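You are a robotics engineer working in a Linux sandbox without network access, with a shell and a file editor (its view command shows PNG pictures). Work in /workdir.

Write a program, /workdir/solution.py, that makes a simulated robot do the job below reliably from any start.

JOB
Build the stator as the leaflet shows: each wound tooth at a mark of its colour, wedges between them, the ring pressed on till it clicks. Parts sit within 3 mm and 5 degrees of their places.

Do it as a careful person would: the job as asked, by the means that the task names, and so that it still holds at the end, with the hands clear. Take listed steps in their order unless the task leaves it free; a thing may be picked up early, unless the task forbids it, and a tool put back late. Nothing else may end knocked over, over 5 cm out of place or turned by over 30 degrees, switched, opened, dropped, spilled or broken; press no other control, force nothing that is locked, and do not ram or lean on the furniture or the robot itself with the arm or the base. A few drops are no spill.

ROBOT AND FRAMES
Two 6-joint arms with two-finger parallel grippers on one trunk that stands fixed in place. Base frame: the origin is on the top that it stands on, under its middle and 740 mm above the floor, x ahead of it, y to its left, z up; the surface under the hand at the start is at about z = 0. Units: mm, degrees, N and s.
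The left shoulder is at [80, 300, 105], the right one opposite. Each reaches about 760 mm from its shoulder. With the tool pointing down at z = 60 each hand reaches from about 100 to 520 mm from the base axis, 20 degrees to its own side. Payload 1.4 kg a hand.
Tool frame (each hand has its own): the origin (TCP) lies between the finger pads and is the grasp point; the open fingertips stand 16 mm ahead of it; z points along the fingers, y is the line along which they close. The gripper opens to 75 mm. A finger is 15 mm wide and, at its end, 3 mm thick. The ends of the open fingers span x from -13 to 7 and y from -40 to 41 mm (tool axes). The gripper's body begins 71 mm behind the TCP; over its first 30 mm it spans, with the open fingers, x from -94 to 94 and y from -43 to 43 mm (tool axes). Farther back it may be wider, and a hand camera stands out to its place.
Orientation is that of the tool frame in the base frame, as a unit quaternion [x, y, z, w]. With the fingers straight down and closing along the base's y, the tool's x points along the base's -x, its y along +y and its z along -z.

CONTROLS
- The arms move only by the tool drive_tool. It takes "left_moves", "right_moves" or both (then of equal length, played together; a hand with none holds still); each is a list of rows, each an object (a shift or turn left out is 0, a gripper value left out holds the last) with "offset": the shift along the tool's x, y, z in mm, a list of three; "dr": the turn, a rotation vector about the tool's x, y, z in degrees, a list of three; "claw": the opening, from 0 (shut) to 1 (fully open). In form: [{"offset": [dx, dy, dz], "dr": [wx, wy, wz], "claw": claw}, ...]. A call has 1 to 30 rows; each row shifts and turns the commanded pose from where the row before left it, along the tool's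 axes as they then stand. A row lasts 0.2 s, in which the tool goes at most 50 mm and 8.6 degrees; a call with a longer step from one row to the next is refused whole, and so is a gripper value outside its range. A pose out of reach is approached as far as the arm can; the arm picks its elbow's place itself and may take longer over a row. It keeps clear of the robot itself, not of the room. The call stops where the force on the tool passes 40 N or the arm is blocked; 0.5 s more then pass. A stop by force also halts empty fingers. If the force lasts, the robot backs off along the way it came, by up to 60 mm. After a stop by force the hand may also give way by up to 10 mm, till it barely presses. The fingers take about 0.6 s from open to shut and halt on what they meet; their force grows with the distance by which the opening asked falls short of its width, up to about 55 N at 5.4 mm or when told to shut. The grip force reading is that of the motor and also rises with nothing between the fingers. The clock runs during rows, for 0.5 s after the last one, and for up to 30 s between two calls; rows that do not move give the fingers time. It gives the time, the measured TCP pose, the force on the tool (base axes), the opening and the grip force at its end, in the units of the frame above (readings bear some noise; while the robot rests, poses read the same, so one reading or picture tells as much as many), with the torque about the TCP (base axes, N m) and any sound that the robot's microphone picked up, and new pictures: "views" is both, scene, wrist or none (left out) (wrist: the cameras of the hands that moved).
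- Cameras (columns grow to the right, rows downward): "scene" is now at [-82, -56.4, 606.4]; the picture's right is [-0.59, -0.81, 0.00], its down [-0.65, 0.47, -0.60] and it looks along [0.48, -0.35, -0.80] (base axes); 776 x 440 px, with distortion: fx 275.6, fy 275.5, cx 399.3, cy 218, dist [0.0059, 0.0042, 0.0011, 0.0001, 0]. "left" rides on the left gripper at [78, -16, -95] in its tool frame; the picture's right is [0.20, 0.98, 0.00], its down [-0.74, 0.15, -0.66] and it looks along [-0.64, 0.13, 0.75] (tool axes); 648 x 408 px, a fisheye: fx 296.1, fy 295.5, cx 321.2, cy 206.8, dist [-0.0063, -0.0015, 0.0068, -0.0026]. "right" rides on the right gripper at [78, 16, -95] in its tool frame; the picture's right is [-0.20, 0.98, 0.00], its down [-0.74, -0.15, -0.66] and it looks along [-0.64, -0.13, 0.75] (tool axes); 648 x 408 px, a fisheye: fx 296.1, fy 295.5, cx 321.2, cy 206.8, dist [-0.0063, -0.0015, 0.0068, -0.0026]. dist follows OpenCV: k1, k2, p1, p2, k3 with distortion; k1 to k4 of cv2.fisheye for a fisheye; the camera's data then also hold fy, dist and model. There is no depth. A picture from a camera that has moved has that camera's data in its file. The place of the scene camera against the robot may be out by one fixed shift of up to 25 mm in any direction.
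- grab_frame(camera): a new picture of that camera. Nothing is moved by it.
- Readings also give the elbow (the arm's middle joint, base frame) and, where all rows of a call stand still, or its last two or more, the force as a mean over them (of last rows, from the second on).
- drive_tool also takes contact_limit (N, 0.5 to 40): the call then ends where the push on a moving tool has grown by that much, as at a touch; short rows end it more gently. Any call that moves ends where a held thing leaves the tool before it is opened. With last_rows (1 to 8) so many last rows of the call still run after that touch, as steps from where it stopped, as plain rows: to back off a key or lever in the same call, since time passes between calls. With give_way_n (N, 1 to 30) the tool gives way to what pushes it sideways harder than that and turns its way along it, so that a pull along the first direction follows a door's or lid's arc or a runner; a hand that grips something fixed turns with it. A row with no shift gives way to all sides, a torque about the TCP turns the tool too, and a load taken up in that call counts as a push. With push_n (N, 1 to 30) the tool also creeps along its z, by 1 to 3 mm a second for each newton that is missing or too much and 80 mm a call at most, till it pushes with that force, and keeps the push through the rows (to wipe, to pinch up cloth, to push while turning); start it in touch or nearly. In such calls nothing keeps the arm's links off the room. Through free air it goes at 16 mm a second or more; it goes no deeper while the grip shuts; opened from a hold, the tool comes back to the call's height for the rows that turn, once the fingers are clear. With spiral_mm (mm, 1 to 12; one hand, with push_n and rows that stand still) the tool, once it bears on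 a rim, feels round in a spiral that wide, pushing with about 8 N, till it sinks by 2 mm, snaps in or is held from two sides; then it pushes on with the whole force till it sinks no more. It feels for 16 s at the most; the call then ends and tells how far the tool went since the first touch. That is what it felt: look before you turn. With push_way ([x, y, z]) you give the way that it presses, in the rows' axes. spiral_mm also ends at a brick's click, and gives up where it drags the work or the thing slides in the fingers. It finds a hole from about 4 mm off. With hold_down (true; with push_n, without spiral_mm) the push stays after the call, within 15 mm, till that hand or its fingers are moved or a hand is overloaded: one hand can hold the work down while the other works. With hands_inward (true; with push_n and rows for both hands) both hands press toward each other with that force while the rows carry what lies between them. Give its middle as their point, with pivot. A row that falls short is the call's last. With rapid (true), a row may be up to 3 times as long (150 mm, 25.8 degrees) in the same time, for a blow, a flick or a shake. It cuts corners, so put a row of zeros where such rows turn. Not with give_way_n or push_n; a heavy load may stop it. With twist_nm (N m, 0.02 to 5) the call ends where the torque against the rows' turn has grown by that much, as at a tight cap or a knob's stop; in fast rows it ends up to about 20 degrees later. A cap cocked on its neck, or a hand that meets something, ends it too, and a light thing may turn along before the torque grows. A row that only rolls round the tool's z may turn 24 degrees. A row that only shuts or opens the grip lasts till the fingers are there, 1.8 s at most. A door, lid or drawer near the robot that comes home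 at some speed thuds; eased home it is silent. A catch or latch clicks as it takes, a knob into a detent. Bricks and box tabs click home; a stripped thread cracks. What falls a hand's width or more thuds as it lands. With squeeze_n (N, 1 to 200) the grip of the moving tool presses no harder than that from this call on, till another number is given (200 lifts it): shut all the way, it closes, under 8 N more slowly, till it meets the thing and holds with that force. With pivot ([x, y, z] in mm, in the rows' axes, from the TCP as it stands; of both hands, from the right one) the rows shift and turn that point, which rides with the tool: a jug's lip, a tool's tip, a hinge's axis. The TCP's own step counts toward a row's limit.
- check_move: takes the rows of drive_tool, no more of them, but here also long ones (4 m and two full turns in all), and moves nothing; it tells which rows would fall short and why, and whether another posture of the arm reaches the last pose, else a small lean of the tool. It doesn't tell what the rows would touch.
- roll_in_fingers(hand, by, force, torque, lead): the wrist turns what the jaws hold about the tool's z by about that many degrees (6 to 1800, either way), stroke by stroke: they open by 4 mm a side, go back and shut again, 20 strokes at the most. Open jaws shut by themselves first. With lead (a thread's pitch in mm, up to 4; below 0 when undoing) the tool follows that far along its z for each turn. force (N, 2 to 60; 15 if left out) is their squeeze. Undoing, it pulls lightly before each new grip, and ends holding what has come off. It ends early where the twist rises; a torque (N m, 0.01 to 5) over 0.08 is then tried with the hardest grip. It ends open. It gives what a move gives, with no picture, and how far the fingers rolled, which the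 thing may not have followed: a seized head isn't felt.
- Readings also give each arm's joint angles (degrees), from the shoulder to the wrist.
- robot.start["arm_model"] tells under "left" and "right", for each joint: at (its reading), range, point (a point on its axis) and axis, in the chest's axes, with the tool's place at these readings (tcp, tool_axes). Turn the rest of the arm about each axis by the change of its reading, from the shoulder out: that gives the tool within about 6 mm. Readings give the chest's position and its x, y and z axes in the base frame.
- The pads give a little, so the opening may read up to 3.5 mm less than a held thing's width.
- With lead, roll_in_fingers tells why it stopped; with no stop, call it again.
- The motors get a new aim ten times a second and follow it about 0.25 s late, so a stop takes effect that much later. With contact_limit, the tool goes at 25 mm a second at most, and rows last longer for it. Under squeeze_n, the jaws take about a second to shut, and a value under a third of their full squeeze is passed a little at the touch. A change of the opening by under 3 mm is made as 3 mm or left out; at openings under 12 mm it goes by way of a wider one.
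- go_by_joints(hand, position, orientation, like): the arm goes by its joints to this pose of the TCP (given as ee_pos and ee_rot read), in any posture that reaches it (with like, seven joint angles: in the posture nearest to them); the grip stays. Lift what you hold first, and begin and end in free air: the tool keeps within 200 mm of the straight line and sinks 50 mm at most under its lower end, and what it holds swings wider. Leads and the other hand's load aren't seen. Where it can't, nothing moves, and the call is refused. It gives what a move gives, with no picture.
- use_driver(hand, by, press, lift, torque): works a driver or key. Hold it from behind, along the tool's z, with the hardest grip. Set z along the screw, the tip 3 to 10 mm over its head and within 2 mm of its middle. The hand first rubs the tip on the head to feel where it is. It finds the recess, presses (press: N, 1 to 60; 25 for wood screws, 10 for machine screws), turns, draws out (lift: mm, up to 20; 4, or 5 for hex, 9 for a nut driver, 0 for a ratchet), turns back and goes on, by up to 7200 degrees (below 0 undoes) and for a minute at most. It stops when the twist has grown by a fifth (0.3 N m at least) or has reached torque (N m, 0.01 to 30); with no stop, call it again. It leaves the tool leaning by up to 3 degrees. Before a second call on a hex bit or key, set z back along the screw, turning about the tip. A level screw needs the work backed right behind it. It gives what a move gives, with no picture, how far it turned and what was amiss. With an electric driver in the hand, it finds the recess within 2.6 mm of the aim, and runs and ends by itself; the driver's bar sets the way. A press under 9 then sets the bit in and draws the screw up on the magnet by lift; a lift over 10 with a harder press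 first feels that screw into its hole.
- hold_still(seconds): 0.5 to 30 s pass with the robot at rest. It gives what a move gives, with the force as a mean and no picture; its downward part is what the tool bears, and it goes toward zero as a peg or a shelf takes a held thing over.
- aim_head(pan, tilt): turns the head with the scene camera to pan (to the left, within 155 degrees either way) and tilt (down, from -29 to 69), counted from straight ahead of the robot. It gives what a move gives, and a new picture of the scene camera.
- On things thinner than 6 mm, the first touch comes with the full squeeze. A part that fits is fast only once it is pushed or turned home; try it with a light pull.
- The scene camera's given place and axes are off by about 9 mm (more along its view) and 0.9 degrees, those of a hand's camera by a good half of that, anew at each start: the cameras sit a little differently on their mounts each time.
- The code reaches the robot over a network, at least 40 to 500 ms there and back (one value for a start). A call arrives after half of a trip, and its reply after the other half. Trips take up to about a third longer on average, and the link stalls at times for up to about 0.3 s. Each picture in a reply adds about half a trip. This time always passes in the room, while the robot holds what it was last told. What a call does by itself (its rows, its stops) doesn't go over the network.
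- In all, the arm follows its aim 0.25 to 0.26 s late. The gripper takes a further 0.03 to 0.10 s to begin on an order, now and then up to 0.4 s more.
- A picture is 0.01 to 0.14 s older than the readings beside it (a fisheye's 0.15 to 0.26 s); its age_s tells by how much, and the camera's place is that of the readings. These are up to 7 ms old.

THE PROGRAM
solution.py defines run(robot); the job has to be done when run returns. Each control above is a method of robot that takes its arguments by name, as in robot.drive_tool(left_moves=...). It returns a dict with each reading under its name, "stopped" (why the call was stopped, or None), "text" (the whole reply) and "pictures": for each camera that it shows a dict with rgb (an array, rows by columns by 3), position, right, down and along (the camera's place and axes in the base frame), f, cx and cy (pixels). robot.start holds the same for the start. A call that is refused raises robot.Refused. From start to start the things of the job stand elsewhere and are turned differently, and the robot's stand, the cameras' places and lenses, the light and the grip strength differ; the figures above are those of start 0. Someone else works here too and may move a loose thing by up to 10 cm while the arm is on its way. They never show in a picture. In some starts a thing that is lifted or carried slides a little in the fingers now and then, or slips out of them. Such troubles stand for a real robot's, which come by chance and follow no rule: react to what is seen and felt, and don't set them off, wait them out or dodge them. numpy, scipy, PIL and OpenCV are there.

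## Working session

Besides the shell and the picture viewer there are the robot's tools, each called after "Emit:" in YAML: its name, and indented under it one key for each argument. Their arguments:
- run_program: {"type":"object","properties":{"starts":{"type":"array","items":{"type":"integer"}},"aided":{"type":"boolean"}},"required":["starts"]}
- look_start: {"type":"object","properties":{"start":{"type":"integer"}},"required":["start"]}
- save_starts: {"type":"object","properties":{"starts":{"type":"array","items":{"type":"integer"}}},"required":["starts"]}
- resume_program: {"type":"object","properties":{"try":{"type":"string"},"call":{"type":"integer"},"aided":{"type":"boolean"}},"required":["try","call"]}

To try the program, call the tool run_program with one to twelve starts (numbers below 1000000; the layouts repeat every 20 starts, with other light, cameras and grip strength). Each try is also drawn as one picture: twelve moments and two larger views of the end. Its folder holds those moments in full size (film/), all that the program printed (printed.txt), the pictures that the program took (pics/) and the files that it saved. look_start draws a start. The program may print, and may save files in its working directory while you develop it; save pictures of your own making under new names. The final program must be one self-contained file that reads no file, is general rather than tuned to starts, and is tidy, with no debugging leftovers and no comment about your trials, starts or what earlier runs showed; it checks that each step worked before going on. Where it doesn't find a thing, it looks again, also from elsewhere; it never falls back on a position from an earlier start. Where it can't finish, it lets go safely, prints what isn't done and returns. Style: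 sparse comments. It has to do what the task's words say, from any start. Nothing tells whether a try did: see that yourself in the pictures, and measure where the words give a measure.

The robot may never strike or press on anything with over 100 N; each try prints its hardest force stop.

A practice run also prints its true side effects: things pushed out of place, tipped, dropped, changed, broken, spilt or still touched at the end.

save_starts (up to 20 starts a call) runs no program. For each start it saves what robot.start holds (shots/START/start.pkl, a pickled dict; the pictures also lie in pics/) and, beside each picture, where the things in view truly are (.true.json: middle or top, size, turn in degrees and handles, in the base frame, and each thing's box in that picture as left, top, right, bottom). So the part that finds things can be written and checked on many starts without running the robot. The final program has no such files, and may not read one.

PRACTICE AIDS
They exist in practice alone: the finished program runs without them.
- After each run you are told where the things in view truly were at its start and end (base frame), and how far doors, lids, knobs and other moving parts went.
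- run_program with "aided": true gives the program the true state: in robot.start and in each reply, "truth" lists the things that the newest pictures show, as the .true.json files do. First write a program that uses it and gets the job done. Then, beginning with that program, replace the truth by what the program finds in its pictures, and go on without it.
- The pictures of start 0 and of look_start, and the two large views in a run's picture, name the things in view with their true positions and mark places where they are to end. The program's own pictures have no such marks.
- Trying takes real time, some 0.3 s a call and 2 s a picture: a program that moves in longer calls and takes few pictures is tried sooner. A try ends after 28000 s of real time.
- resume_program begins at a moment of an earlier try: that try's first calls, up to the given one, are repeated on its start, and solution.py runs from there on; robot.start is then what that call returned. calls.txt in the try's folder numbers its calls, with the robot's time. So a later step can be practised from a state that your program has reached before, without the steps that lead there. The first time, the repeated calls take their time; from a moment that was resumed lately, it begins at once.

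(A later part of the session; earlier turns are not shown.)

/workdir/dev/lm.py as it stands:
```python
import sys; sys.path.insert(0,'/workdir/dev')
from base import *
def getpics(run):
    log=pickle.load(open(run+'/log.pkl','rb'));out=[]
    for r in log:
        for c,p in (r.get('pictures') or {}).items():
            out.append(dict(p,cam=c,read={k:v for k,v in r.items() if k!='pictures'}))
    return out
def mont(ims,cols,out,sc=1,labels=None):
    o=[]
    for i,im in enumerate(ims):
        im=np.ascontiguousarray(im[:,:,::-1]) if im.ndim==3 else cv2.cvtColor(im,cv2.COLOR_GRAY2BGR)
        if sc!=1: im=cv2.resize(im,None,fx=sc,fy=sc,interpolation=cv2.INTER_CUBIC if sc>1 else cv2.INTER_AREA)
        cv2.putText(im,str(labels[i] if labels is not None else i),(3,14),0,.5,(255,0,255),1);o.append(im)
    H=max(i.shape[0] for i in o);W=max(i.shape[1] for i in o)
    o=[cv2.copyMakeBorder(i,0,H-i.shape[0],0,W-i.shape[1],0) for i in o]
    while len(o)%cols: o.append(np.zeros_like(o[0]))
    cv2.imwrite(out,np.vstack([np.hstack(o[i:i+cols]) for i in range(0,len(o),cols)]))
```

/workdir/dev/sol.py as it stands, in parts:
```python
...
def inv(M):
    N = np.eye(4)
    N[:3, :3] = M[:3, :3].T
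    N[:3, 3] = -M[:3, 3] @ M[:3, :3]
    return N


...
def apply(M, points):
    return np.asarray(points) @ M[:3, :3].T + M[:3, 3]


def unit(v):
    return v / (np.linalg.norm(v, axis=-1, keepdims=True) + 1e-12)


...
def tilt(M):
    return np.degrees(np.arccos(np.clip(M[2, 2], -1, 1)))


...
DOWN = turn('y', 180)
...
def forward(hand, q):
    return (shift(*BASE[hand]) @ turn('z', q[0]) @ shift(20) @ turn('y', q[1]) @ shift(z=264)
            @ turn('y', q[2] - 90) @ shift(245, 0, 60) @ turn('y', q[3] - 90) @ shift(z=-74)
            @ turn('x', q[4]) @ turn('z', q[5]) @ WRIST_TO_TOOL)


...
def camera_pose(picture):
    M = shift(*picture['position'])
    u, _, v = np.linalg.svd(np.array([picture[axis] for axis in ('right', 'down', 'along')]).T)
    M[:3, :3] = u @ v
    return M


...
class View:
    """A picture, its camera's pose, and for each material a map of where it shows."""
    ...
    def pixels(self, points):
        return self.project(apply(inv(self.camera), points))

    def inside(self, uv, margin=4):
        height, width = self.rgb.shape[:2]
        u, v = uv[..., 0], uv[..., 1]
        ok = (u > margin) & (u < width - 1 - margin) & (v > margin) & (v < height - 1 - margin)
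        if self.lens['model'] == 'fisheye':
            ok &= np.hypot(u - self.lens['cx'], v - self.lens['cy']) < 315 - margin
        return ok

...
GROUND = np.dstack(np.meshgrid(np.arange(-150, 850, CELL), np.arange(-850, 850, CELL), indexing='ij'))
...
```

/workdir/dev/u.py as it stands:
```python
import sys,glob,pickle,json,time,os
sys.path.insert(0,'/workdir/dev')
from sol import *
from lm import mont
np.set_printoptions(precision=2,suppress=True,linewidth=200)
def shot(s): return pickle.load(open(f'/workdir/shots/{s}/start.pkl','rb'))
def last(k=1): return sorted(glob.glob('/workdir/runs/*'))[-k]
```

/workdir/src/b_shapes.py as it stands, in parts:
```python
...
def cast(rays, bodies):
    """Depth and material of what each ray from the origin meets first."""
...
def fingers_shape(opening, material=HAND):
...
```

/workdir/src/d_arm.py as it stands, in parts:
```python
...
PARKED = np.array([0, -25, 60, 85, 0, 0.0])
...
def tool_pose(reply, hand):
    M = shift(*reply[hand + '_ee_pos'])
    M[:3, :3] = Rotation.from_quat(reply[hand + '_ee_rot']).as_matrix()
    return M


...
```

Emit:
run_program:
  starts: [22,27,29,32]
  aided: true

```text
start 22: the program ran to its end; ended at 176 s after 71 calls; force stops 0; side effects: none; picture: runs/027_start22/film.png
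truly, at the start (base frame, mm): red wound tooth middle [419.0, 370.0, 34.0], turned -128.0 degrees; yellow wound tooth middle [140.0, 524.0, 34.0], turned 11.0 degrees; blue wound tooth middle [458.0, 461.0, 34.0], turned 26.0 degrees; red wound tooth middle [122.0, 427.0, 34.0], turned -16.0 degrees; yellow wound tooth middle [267.0, 571.0, 34.0], turned 6.0 degrees; blue wound tooth middle [364.0, 638.0, 34.0], turned 7.0 degrees; red wound tooth middle [196.0, 341.0, 34.0], turned 36.0 degrees; yellow wound tooth middle [237.0, 428.0, 34.0], turned -11.0 degrees; blue wound tooth middle [290.0, 344.0, 34.0], turned -34.0 degrees; cream spacer wedge middle [142.0, 100.0, 45.0], turned -87.0 degrees; cream spacer wedge middle [144.0, 48.0, 45.0], turned -87.0 degrees; cream spacer wedge middle [147.0, -4.0, 45.0], turned -87.0 degrees; cream spacer wedge middle [182.0, 102.0, 45.0], turned -87.0 degrees; cream spacer wedge middle [184.0, 50.0, 45.0], turned -87.0 degrees; cream spacer wedge middle [187.0, -2.0, 45.0], turned -87.0 degrees; cream spacer wedge middle [222.0, 104.0, 45.0], turned -87.0 degrees
truly, at the end (base frame, mm): red wound tooth middle [296.0, 240.0, 42.0], turned -179.0 degrees; yellow wound tooth middle [140.0, 524.0, 34.0], turned 11.0 degrees; blue wound tooth middle [458.0, 461.0, 34.0], turned 26.0 degrees; red wound tooth middle [122.0, 427.0, 34.0], turned -16.0 degrees; yellow wound tooth middle [267.0, 571.0, 34.0], turned 6.0 degrees; blue wound tooth middle [364.0, 638.0, 34.0], turned 7.0 degrees; red wound tooth middle [385.0, 290.0, 42.0], turned 63.0 degrees; yellow wound tooth middle [237.0, 428.0, 34.0], turned -11.0 degrees; blue wound tooth middle [290.0, 344.0, 34.0], turned -34.0 degrees; cream spacer wedge middle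 [142.0, 100.0, 45.0], turned -87.0 degrees; cream spacer wedge middle [144.0, 48.0, 45.0], turned -87.0 degrees; cream spacer wedge middle [147.0, -4.0, 45.0], turned -87.0 degrees; cream spacer wedge middle [182.0, 102.0, 45.0], turned -87.0 degrees; cream spacer wedge middle [184.0, 50.0, 45.0], turned -87.0 degrees; cream spacer wedge middle [187.0, -2.0, 45.0], turned -87.0 degrees; cream spacer wedge middle [222.0, 104.0, 45.0], turned -87.0 degrees
Not done: not every red tooth is in place

start 27: the program ran to its end; ended at 116 s after 43 calls; force stops 0; side effects: none; picture: runs/027_start27/film.png
truly, at the start (base frame, mm): red wound tooth middle [273.0, 352.0, 34.0], turned -117.0 degrees; yellow wound tooth middle [192.0, 467.0, 34.0], turned 0.0 degrees; blue wound tooth middle [422.0, 486.0, 34.0], turned -9.0 degrees; red wound tooth middle [214.0, 531.0, 34.0], turned -13.0 degrees; yellow wound tooth middle [351.0, 626.0, 34.0], turned -4.0 degrees; blue wound tooth middle [478.0, 612.0, 34.0], turned -9.0 degrees; red wound tooth middle [151.0, 405.0, 34.0], turned 22.0 degrees; yellow wound tooth middle [319.0, 502.0, 34.0], turned 6.0 degrees; blue wound tooth middle [325.0, 428.0, 34.0], turned 24.0 degrees; cream spacer wedge middle [97.0, 43.0, 45.0], turned -58.0 degrees; cream spacer wedge middle [125.0, -2.0, 45.0], turned -58.0 degrees; cream spacer wedge middle [152.0, -46.0, 45.0], turned -58.0 degrees; cream spacer wedge middle [131.0, 64.0, 45.0], turned -58.0 degrees; cream spacer wedge middle [159.0, 20.0, 45.0], turned -58.0 degrees; cream spacer wedge middle [186.0, -24.0, 45.0], turned -58.0 degrees; cream spacer wedge middle [165.0, 85.0, 45.0], turned -58.0 degrees
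truly, at the end (base frame, mm): red wound tooth middle [270.0, 438.0, 34.0], turned -132.0 degrees; yellow wound tooth middle [192.0, 467.0, 34.0], turned 0.0 degrees; blue wound tooth middle [422.0, 486.0, 34.0], turned -9.0 degrees; red wound tooth middle [214.0, 531.0, 34.0], turned -13.0 degrees; yellow wound tooth middle [351.0, 626.0, 34.0], turned -4.0 degrees; blue wound tooth middle [478.0, 612.0, 34.0], turned -9.0 degrees; red wound tooth middle [151.0, 405.0, 34.0], turned 22.0 degrees; yellow wound tooth middle [319.0, 502.0, 34.0], turned 6.0 degrees; blue wound tooth middle [325.0, 428.0, 34.0], turned 24.0 degrees; cream spacer wedge middle [97.0, 43.0, 45.0], turned -58.0 degrees; cream spacer wedge middle [125.0, -2.0, 45.0], turned -58.0 degrees; cream spacer wedge middle [152.0, -46.0, 45.0], turned -58.0 degrees; cream spacer wedge middle [131.0, 64.0, 45.0], turned -58.0 degrees; cream spacer wedge middle [159.0, 20.0, 45.0], turned -58.0 degrees; cream spacer wedge middle [186.0, -24.0, 45.0], turned -58.0 degrees; cream spacer wedge middle [165.0, 85.0, 45.0], turned -58.0 degrees
Not done: not every red tooth is in place

start 29: the program ran to its end; ended at 335 s after 148 calls; force stops 0; side effects: none; picture: runs/027_start29/film.png
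truly, at the start (base frame, mm): red wound tooth middle [464.0, 248.0, 34.0], turned -18.0 degrees; yellow wound tooth middle [166.0, 438.0, 34.0], turned 47.0 degrees; blue wound tooth middle [410.0, 405.0, 34.0], turned 13.0 degrees; yellow wound tooth middle [329.0, 519.0, 34.0], turned 8.0 degrees; blue wound tooth middle [450.0, 487.0, 34.0], turned -9.0 degrees; red wound tooth middle [261.0, 314.0, 34.0], turned -23.0 degrees; yellow wound tooth middle [293.0, 417.0, 34.0], turned -68.0 degrees; blue wound tooth middle [447.0, 345.0, 34.0], turned 12.0 degrees; cream spacer wedge middle [189.0, -37.0, 45.0], turned -116.0 degrees; cream spacer wedge middle [167.0, -84.0, 45.0], turned -116.0 degrees; cream spacer wedge middle [144.0, -131.0, 45.0], turned -116.0 degrees; cream spacer wedge middle [225.0, -54.0, 45.0], turned -116.0 degrees; cream spacer wedge middle [203.0, -101.0, 45.0], turned -116.0 degrees; cream spacer wedge middle [181.0, -148.0, 45.0], turned -116.0 degrees; cream spacer wedge middle [261.0, -72.0, 45.0], turned -116.0 degrees; cream spacer wedge middle [239.0, -119.0, 45.0], turned -116.0 degrees
truly, at the end (base frame, mm): red wound tooth middle [384.0, 191.0, 42.0], turned 58.0 degrees; yellow wound tooth middle [166.0, 438.0, 34.0], turned 47.0 degrees; blue wound tooth middle [410.0, 405.0, 34.0], turned 13.0 degrees; red wound tooth middle [150.0, 331.0, 34.0], turned 15.0 degrees; yellow wound tooth middle [329.0, 519.0, 34.0], turned 8.0 degrees; blue wound tooth middle [450.0, 487.0, 34.0], turned -9.0 degrees; red wound tooth middle [296.0, 140.0, 42.0], turned -179.0 degrees; yellow wound tooth middle [293.0, 417.0, 34.0], turned -68.0 degrees; blue wound tooth middle [447.0, 345.0, 34.0], turned 12.0 degrees; cream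 spacer wedge middle [189.0, -37.0, 45.0], turned -116.0 degrees; cream spacer wedge middle [167.0, -84.0, 45.0], turned -116.0 degrees; cream spacer wedge middle [144.0, -131.0, 45.0], turned -116.0 degrees; cream spacer wedge middle [225.0, -54.0, 45.0], turned -116.0 degrees; cream spacer wedge middle [203.0, -101.0, 45.0], turned -116.0 degrees; cream spacer wedge middle [181.0, -148.0, 45.0], turned -116.0 degrees; cream spacer wedge middle [261.0, -72.0, 45.0], turned -116.0 degrees
Not done: not every red tooth is in place

start 32: the program ran to its end; ended at 108 s after 57 calls; force stops 0; side effects: none; picture: runs/027_start32/film.png
truly, at the start (base frame, mm): red wound tooth middle [405.0, 362.0, 34.0], turned 13.0 degrees; yellow wound tooth middle [131.0, 481.0, 34.0], turned 6.0 degrees; blue wound tooth middle [393.0, 495.0, 34.0], turned 7.0 degrees; red wound tooth middle [197.0, 477.0, 34.0], turned 13.0 degrees; yellow wound tooth middle [206.0, 569.0, 34.0], turned -13.0 degrees; blue wound tooth middle [392.0, 568.0, 34.0], turned 2.0 degrees; red wound tooth middle [212.0, 406.0, 34.0], turned 31.0 degrees; yellow wound tooth middle [320.0, 532.0, 34.0], turned -20.0 degrees; blue wound tooth middle [280.0, 442.0, 34.0], turned -35.0 degrees; cream spacer wedge middle [88.0, 87.0, 45.0], turned -72.0 degrees; cream spacer wedge middle [104.0, 38.0, 45.0], turned -72.0 degrees; cream spacer wedge middle [120.0, -12.0, 45.0], turned -72.0 degrees; cream spacer wedge middle [126.0, 99.0, 45.0], turned -72.0 degrees; cream spacer wedge middle [142.0, 50.0, 45.0], turned -72.0 degrees; cream spacer wedge middle [158.0, 0.0, 45.0], turned -72.0 degrees; cream spacer wedge middle [164.0, 112.0, 45.0], turned -72.0 degrees
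truly, at the end (base frame, mm): red wound tooth middle [296.0, 239.0, 42.0], turned 176.0 degrees; yellow wound tooth middle [131.0, 481.0, 34.0], turned 6.0 degrees; red wound tooth middle [197.0, 477.0, 34.0], turned 13.0 degrees; yellow wound tooth middle [206.0, 569.0, 34.0], turned -13.0 degrees; cream spacer wedge middle [88.0, 87.0, 45.0], turned -72.0 degrees; cream spacer wedge middle [104.0, 38.0, 45.0], turned -72.0 degrees; cream spacer wedge middle [120.0, -12.0, 45.0], turned -72.0 degrees; cream spacer wedge middle [126.0, 99.0, 45.0], turned -72.0 degrees; cream spacer wedge middle [142.0, 50.0, 45.0], turned -72.0 degrees; cream spacer wedge middle [158.0, 0.0, 45.0], turned -72.0 degrees; cream spacer wedge middle [164.0, 112.0, 45.0], turned -72.0 degrees; cream spacer wedge middle [180.0, 62.0, 45.0], turned -72.0 degrees; cream spacer wedge middle [196.0, 13.0, 45.0], turned -72.0 degrees; black locking ring middle [422.0, -3.0, 8.0], turned -71.0 degrees
Not done: not every red tooth is in place
```

```bash
cd /workdir; for s in 22 27 29 32; do echo == $s; cut -c1-190 runs/027_start$s/log.txt | awk '!/survey/ || c++<2' | head -32; done
cat > dev/mm.py <<'E'
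import sys,cv2,numpy as np
fs=sys.argv[2:];n=int(sys.argv[1]);ims=[cv2.imread(f) for f in fs]
W=1800//n;ims=[cv2.resize(i,(W,int(W*0.6)),interpolation=cv2.INTER_AREA) if n>1 else i for i in ims]
while len(ims)%n: ims.append(0*ims[0])
cv2.imwrite('/workdir/a.png',np.vstack([np.hstack(ims[k:k+n]) for k in range(0,len(ims),n)]))
E
python dev/mm.py 2 runs/027_start{22,27,29,32}/s001_survey.jpg
```

```text
== 22
#23 s1 36s survey red[418.3 373.3] yel[141.4 525.1] yel[265.9 571.4] yel[238.7 430.6] blu[361.3 636.0] blu[290.9 347.4] red[198.8 342.7] blu[455.8 463.4] rin[437.3 -31.3] rack [190.0 54.9] s
#23 s1 36s plan red tooth [418.3 373.3] left w38 cost 0.0 roll -48 tilt 0 -> seat 120
#25 s2 42s inspect 0.62 [419.0 372.2 0.7] yaw -128 tilt 1 moved 2
#25 s2 42s plan red tooth [418.9 371.5] left w38 cost 0.0 roll -44 tilt 1 -> seat 120
#29 s2 45s grip w 38.3 off [0.1 0.1 0.2]
#32 s3 50s sight 0.83 0.92 dhold [-0.1 -0.6 0.9 0.8 0.8 -0.1] dH [-2.5 0.0 -0.2]
#35 s4 54s sight 0.81 0.95 dhold [-0.1 0.1 0.3 0.3 0.1 0.2] dH [-3.3 0.4 -0.3]
#37 s4 57s down depth 16.2 of 14.9 nose [-0.8 1.0] rot [0.0 -0.0 -0.0] F [0.7 0.0 -1.1]
#40 s5 60s confirm 0.94 77 77 54 42 44 35 25 20 at [0.1 0.2 0.2 0.6 -0.2 1.0] TRUE z 42.0 dyaw 1 tilt 0
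#41 s5 60s check every row is in reach
#41 s5 60s plan red tooth [198.8 342.7] left w38 cost 0.0 roll -60 tilt 0 -> seat 0
#43 s6 62s inspect 0.61 [193.0 340.1 -2.7] yaw 36 tilt 0 moved 6
#44 s6 63s check every row is in reach
#44 s6 63s plan red tooth [193.6 340.3] left w38 cost 0.0 roll -56 tilt 0 -> seat 0
#47 s6 65s grip w 38.3 off [-0.5 -0.2 1.5]
#50 s7 71s sight 0.86 0.89 dhold [0.8 0.1 0.5 -0.1 -0.3 -0.4] dH [-1.5 0.3 1.7]
#53 s8 74s sight 0.87 0.93 dhold [0.0 -0.0 -0.0 0.1 0.0 -0.1] dH [-0.6 -0.4 1.3]
#54 s8 76s down depth 15.4 of 16.0 nose [1.3 -0.3] rot [-0.3 0.2 0.4] F [0.1 -0.3 -0.8]
#57 s9 79s confirm 0.93 63 65 42 29 30 23 19 11 at [-0.4 -1.6 -1.0 -0.1 0.6 2.4] TRUE z 42.0 dyaw 3 tilt 0
#58 s10 80s trouble no red tooth in sight @[378.9 295.9 110.8]
#60 s11 91s survey yel[139.5 524.9] yel[263.5 571.2] yel[237.1 430.3] blu[359.6 635.8] blu[289.4 346.7] blu[454.5 462.9] rin[435.2 -32.7] rack [187.3 53.6] state [0.1 -1.1 1.1 -0.4 0.7 -0.1 
#60 s11 91s trouble no red tooth in sight @
#61 s12 105s trouble no red tooth in sight @
#62 s13 119s trouble no red tooth in sight @
#63 s14 131s trouble no red tooth in sight @
#64 s15 144s trouble no red tooth in sight @
#65 s16 155s trouble no red tooth in sight @
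#66 s17 165s trouble no red tooth in sight @
#67 s18 175s trouble no red tooth in sight @
#68 s19 185s trouble no red tooth in sight @
#69 s20 195s trouble no red tooth in sight @
#71 s21 207s end filled [2, 0, 0, 0, 0] clicked False t 93 teeth in 2
== 27
#23 s1 36s survey red[268.8 351.9] yel[312.2 498.9] blu[317.6 427.3] blu[414.5 485.7] rin[420.4 -43.7] rack [162.7 20.6] state [0.3 -0.8 0.7 0.1 0.3 0.4 0.0 0.0 0.0 0.0 0.0 0.0 354.0 242.8 6
#24 s1 38s check every row is in reach
#24 s1 38s plan red tooth [268.8 351.9] left w38 cost 0.3 roll -26 tilt 0 -> seat 120
#26 s2 42s inspect -1.00
#27 s3 43s trouble the red tooth is not where it was @[266.4 344.5 105.4]
#30 s4 51s survey yel[311.5 501.2] blu[317.2 429.4] blu[414.2 488.1] rin[418.9 -44.5] rack [160.7 19.8] state [0.3 -0.8 0.7 0.1 0.3 0.4 0.0 0.0 0.0 0.0 0.0 0.0 354.0 242.8 60.8]
#30 s4 51s trouble no red tooth in sight @
#31 s5 59s trouble no red tooth in sight @
#32 s6 67s trouble no red tooth in sight @
#33 s7 74s trouble no red tooth in sight @
#34 s8 81s trouble no red tooth in sight @
#35 s9 90s trouble no red tooth in sight @
#36 s10 99s trouble no red tooth in sight @
#37 s11 107s trouble no red tooth in sight @
#38 s12 119s trouble no red tooth in sight @
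#39 s13 130s trouble no red tooth in sight @
#40 s14 139s trouble no red tooth in sight @
#41 s15 147s trouble no red tooth in sight @
#43 s16 158s end filled [0, 0, 0, 0, 0] clicked False t 48 teeth in 0
== 29
#23 s1 36s survey red[253.5 314.9] yel[284.8 421.0] yel[321.0 523.0] red[452.8 247.9] red[142.0 332.2] yel[158.4 441.9] blu[442.4 489.8] blu[401.8 407.5] blu[437.6 346.1] rin[430.3 -151.7] r
#23 s1 36s plan red tooth [452.8 247.9] left w38 cost 0.0 roll -92 tilt 0 -> seat 0
#25 s2 42s inspect 0.58 [449.2 249.9 -0.7] yaw -17 tilt 1 moved 4
#25 s2 42s plan red tooth [449.6 249.5] left w38 cost 0.0 roll -93 tilt 1 -> seat 0
#28 s2 44s grip w 38.1 off [1.3 0.6 -0.6]
#31 s3 49s sight 0.88 0.95 dhold [0.2 -1.5 -1.3 -0.4 0.3 0.1] dH [-0.9 -0.8 0.7]
#38 s4 56s sight 0.91 0.96 dhold [-0.0 0.2 -0.0 0.2 0.0 -0.1] dH [-0.9 0.5 0.2]
#40 s4 59s down depth 14.3 of 17.8 nose [0.6 0.0] rot [-0.4 -0.1 0.2] F [-2.9 0.1 -2.3]
#43 s5 62s confirm 0.96 60 61 45 34 32 28 24 16 at [-0.4 -0.4 -0.9 -0.3 0.1 -1.7] TRUE z 42.0 dyaw -3 tilt 0
#44 s5 63s check every row is in reach
#44 s5 63s plan red tooth [253.5 314.9] left w38 cost 0.0 roll 49 tilt 0 -> seat 120
#46 s6 65s inspect 0.61 [246.2 319.0 -1.9] yaw -22 tilt 0 moved 8
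#47 s6 66s check every row is in reach
#47 s6 66s plan red tooth [246.9 318.5] left w38 cost 0.0 roll 53 tilt 0 -> seat 120
#50 s6 69s grip w 38.1 off [1.3 0.6 1.1]
#53 s7 76s sight 0.85 0.97 dhold [0.2 0.9 0.7 0.8 0.3 0.0] dH [-3.1 1.3 0.7]
#57 s8 81s sight 0.80 0.94 dhold [-0.0 0.2 0.0 0.2 0.0 -0.1] dH [-1.3 1.4 0.7]
#59 s8 83s down depth 11.2 of 15.7 nose [0.3 1.7] rot [0.4 0.6 -0.3] F [-0.2 -0.3 -0.9]
#62 s9 86s confirm 0.95 69 68 54 38 38 30 29 26 at [-0.3 0.7 -0.7 0.3 0.0 0.2] TRUE z 42.0 dyaw 0 tilt 0
#63 s9 87s check every row is in reach
#63 s9 87s plan red tooth [136.0 333.8] left w38 cost 30.2 roll 71 tilt 20 -> seat -120
#65 s10 92s inspect 0.47 [126.9 332.8 -1.5] yaw 16 tilt 2 moved 9
#74 s10 105s check right hand would fall short: row 2, 3, 4, 5, 6, 7, 8, 9, 10, 11, 12, 13, 14 (row 2: the arm would meet the other arm; short by 90.0 mm and 22.0 degree
#75 s11 106s trouble no way to bring a red tooth to its place @[318.6 103.6 181.5]
#77 s12 120s survey yel[279.9 426.2] yel[315.9 528.0] yel[153.4 447.0] red[137.0 337.4] blu[396.6 412.6] blu[437.4 495.0] blu[432.5 351.3] rin[425.5 -146.6] rack [189.2 -94.4] state [1.0 -1.
#78 s12 123s check every row is in reach
#78 s12 123s plan red tooth [137.0 337.4] left w38 cost 18.6 roll 44 tilt 22 -> seat -120
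#80 s13 126s inspect 0.59 [125.5 327.5 -4.4] yaw 15 tilt 1 moved 15
#83 s13 131s check right hand would fall short: row 5, 6, 7, 8, 9, 10, 11, 12, 13, 14, 15, 16, 17 (row 5: the arm would meet the other arm; short by 139.0 mm and 33.0 de
#83 s13 131s trouble no way to bring a red tooth to its place @
#85 s14 143s check every row is in reach
#85 s14 143s plan red tooth [137.6 337.3] left w38 cost 17.2 roll 44 tilt 22 -> seat -120
== 32
#23 s1 30s survey red[414.2 352.8] yel[213.6 560.5] rin[432.2 -5.5] rack [154.8 47.5] state [-1.0 -1.0 0.2 -2.5 -0.7 -1.4 0.0 0.0 0.0 0.0 0.0 0.0 364.2 236.0 61.2]
#23 s1 30s plan red tooth [414.2 352.8] left w38 cost 0.0 roll 87 tilt 0 -> seat 120
#25 s2 35s inspect 0.52 [415.7 356.7 0.1] yaw 15 tilt 1 moved 4
#25 s2 35s plan red tooth [416.6 357.3] left w38 cost 0.0 roll 90 tilt 1 -> seat 120
#27 s3 37s inspect 0.53 [414.0 361.9 -0.2] yaw 15 tilt 1 moved 5
#27 s3 37s plan red tooth [415.0 362.0] left w38 cost 0.0 roll 90 tilt 1 -> seat 120
#31 s3 39s grip w 38.1 off [0.8 0.3 1.2]
#34 s4 47s sight 0.85 0.97 dhold [0.8 -2.9 2.2 0.5 -0.8 0.4] dH [-0.6 1.9 0.7]
#37 s5 50s sight 0.86 0.94 dhold [0.0 -0.0 0.2 0.1 -0.0 -0.1] dH [0.3 2.1 0.1]
#39 s5 52s down depth 13.9 of 13.8 nose [-0.5 0.5] rot [0.1 -0.1 0.1] F [-0.1 -0.6 -0.7]
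#42 s6 54s confirm 0.94 69 69 64 41 43 38 23 17 at [0.4 0.8 0.7 0.1 -0.5 -3.5] TRUE z 42.0 dyaw -5 tilt 0
#43 s7 55s trouble no red tooth in sight @[304.6 235.2 109.3]
#45 s8 62s survey blu[399.2 488.2] rin[431.7 -4.7] rack [154.6 48.1] state [-0.7 -1.2 0.4 -2.6 -1.0 -2.0 0.0 0.0 0.0 0.0 0.0 0.0 363.8 236.5 60.8]
#45 s8 62s trouble no red tooth in sight @
#46 s9 68s trouble no red tooth in sight @
#47 s10 73s trouble no red tooth in sight @
#48 s11 79s trouble no red tooth in sight @
#49 s12 84s trouble no red tooth in sight @
#50 s13 92s trouble no red tooth in sight @
#51 s14 98s trouble no red tooth in sight @
#52 s15 105s trouble no red tooth in sight @
#53 s16 113s trouble no red tooth in sight @
#54 s17 120s trouble no red tooth in sight @
#55 s18 128s trouble no red tooth in sight @
#57 s19 136s end filled [1, 0, 0, 0, 0] clicked False t 63 teeth in 1
```

View /workdir/a.png

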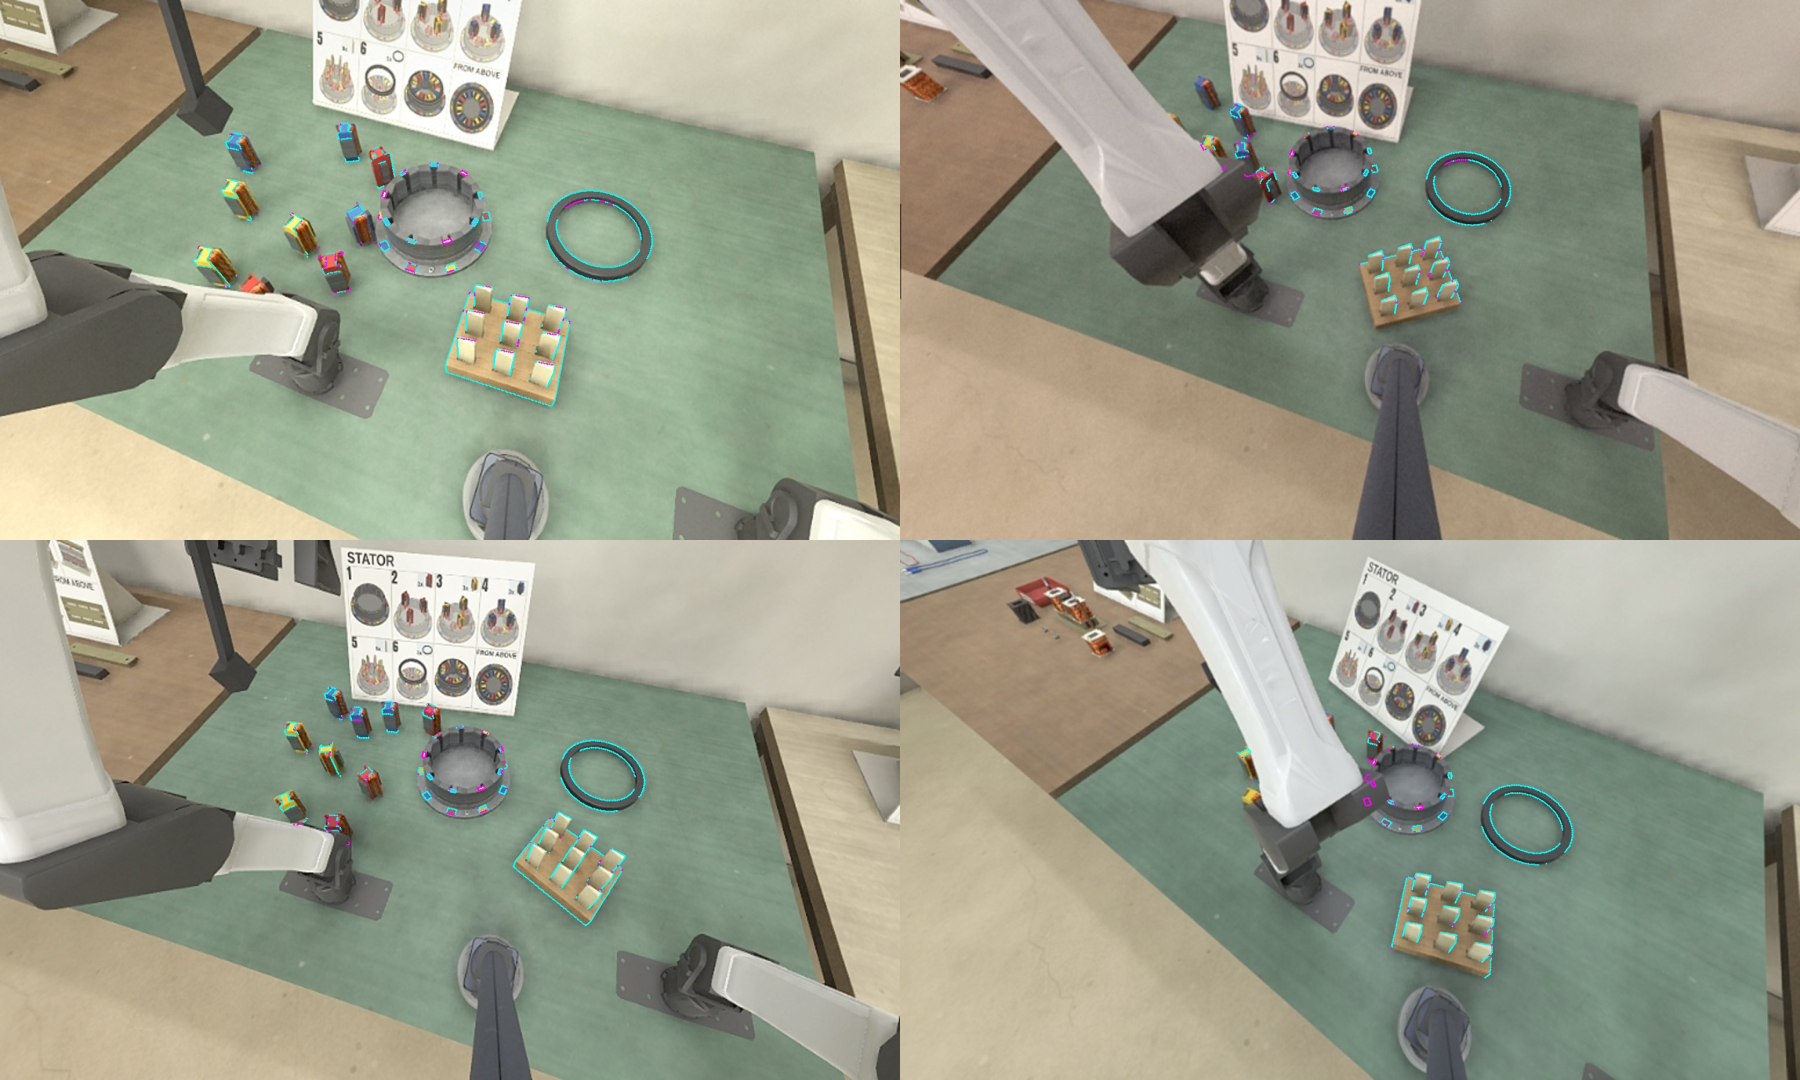

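```bash
cd /workdir/dev; export OMP_NUM_THREADS=1; cat > t2.py <<'E'
from u import *
L=pickle.load(open('layouts.pkl','rb'))
for s in range(20):
    st=shot(s);l=L[s]
    T=np.array([t['centre'][:2] for t in l['truth'] if 'tooth' in t['name']])
    print(s,'L',np.round(st['left_ee_pos']),'R',np.round(st['right_ee_pos']),'head',st['head pan, tilt'],'H',l['H'][:2,3].round(),'teeth',T.min(0),T.max(0),'dmin',np.linalg.norm(T-[60,300],axis=1).min().round(),np.linalg.norm(T-[60,300],axis=1).max().round())
print(forward('left',PARKED)[:3,3])
E
python t2.py; python mm.py 3 ../shots/{5,14,18,0,3,12}/pics/000_scene.png; sed -n 1,12p ../runs/027_start32/calls.txt | cut -c1-200
```

```text
0 L [396. 296. 121.] R [ 397. -296.  124.] head [-35.9, 53.4] H [ 355. -258.] teeth [ 147. -144.] [407. 137.] dmin 275.0 545.0
1 L [397. 296. 115.] R [ 398. -296.  123.] head [-2.6, 62.9] H [351.  41.] teeth [170. 148.] [426. 424.] dmin 117.0 366.0
2 L [396. 295. 121.] R [ 396. -296.  125.] head [29.0, 51.9] H [354. 242.] teeth [122. 341.] [458. 638.] dmin 141.0 455.0
3 L [396. 296. 117.] R [ 398. -295.  128.] head [-29.5, 57.0] H [ 357. -258.] teeth [ 121. -195.] [433. 125.] dmin 281.0 565.0
4 L [397. 295. 124.] R [ 397. -295.  125.] head [2.7, 61.2] H [358.  42.] teeth [170. 170.] [459. 420.] dmin 112.0 405.0
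5 L [239. 459. 131.] R [ 196. -627.  120.] head [-22.0, 60.5] H [ 430. -145.] teeth [  91. -177.] [410. 134.] dmin 203.0 535.0
6 L [397. 296. 121.] R [ 397. -296.  124.] head [8.0, 59.6] H [355. -59.] teeth [232.  77.] [460. 325.] dmin 182.0 458.0
7 L [190. 628. 121.] R [ 393. -295.  126.] head [21.6, 57.6] H [354. 240.] teeth [151. 352.] [478. 626.] dmin 139.0 522.0
8 L [396. 296. 120.] R [ 397. -296.  124.] head [18.3, 54.8] H [353. 141.] teeth [177. 216.] [419. 475.] dmin 144.0 368.0
9 L [398. 296. 112.] R [ 396. -296.  124.] head [7.4, 56.0] H [355. 142.] teeth [150. 248.] [464. 519.] dmin 95.0 433.0
10 L [397. 295. 121.] R [ 396. -296.  124.] head [18.4, 53.8] H [355. 141.] teeth [153. 254.] [464. 512.] dmin 101.0 455.0
11 L [397. 295. 121.] R [ 397. -296.  124.] head [11.6, 58.2] H [351.  42.] teeth [164. 156.] [419. 433.] dmin 105.0 372.0
12 L [190. 628. 118.] R [ 396. -296.  124.] head [39.1, 62.2] H [356. 242.] teeth [131. 362.] [405. 569.] dmin 185.0 427.0
13 L [396. 295. 121.] R [ 397. -296.  124.] head [-3.0, 53.5] H [356.  40.] teeth [171. 185.] [430. 401.] dmin 111.0 384.0
14 L [301. 296. 146.] R [ 397. -297.  124.] head [-10.9, 60.2] H [ 434. -142.] teeth [  53. -188.] [397.  95.] dmin 244.0 514.0
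15 L [197. 626. 120.] R [ 398. -296.  125.] head [5.0, 56.0] H [358. 143.] teeth [253. 220.] [415. 545.] dmin 209.0 390.0
16 L [397. 295. 127.] R [ 393. -295.  127.] head [2.0, 50.3] H [351. -60.] teeth [155.  59.] [494. 298.] dmin 104.0 457.0
17 L [397. 296. 125.] R [ 397. -296.  124.] head [12.0, 58.2] H [358.  41.] teeth [193. 152.] [431. 408.] dmin 134.0 384.0
18 L [237. 460. 122.] R [ 397. -296.  124.] head [-32.2, 60.7] H [ 428. -146.] teeth [ 126. -123.] [391. 105.] dmin 215.0 458.0
19 L [396. 296. 121.] R [ 396. -295.  124.] head [0.5, 50.7] H [355. -58.] teeth [133.  37.] [465. 302.] dmin 148.0 412.0
[245.89 300.   421.07]
1 1.2 s drive_tool
2 1.2 s grab_frame
3 2.3 s drive_tool
4 2.4 s grab_frame
5 3.4 s drive_tool
6 3.5 s grab_frame
7 6.6 s drive_tool
8 7.8 s drive_tool
9 7.8 s grab_frame
10 8.9 s drive_tool
11 8.9 s grab_frame
12 10.0 s drive_tool
```

View /workdir/a.png

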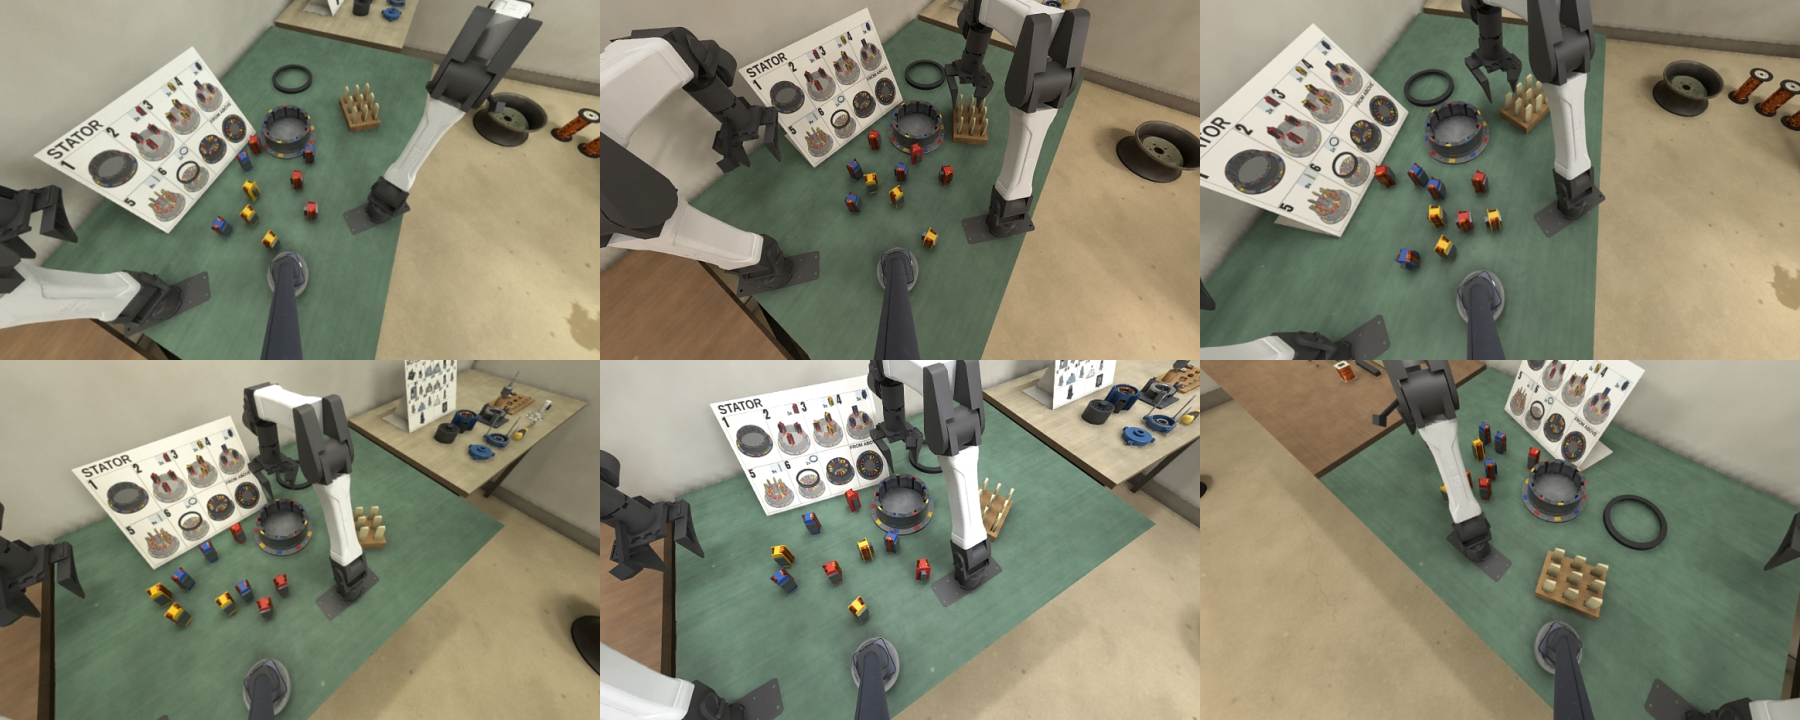

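```bash
cd /workdir/dev; export OMP_NUM_THREADS=1; cat > t2.py <<'E'
from u import *
st=shot(2);mount=inv(tool_pose(st,'left'))@camera_pose(st['pictures']['left'])
ims=[]
for q in ([0,-10,80,85,0,90],[0,-10,80,85,0,-90],[0,-25,95,85,0,60],[0,-25,95,85,0,0],[0,0,75,85,0,90],[0,-20,100,85,0,90]):
    M=forward('left',q);C=M@mount;v=View(st['pictures']['left'],C,[(fingers_shape(75),inv(mount))])
    G=GROUND[::3,::3];P=np.dstack([G,np.full(G.shape[:2],30)]).reshape(-1,3);R=apply(inv(C),P)
    ok=v.inside(v.pixels(P),15)&np.isinf(cast(unit(R),v.blockers)[0])&(np.linalg.norm(R,axis=1)<560)&(v.pixels(P)[:,1]<330)
    print(q,M[:3,3],C[:3,3],tilt(M@DOWN).round())
    im=np.uint8(ok.reshape(G.shape[:2]))*160;im=cv2.resize(im,None,fx=3,fy=3,interpolation=0)
    for r in (100,300,500): cv2.circle(im,(int((300+850)/3),int(210/3)),r//3,255,1)
    ims.append(im[::-1,::-1][:, :400])
cv2.imwrite('../a.png',np.vstack([np.hstack(ims[:3]),np.hstack(ims[3:])]))
E
python t2.py
```

```text
[0, -10, 80, 85, 0, 90] [345.42 255.95 287.38] [320.26 178.42 380.75] 25.0
[0, -10, 80, 85, 0, -90] [345.42 344.05 287.38] [290.06 421.58 366.67] 25.0
[0, -25, 95, 85, 0, 60] [259.73 261.85 257.35] [197.41 186.38 333.39] 25.0
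[0, -25, 95, 85, 0, 0] [239.76 300.   248.04] [129.24 283.34 301.6 ] 25.0
[0, 0, 75, 85, 0, 90] [383.31 255.95 264.56] [366.38 178.42 359.76] 20.0
[0, -20, 100, 85, 0, 90] [282.76 255.95 222.6 ] [274.2  178.42 318.92] 15.0
```

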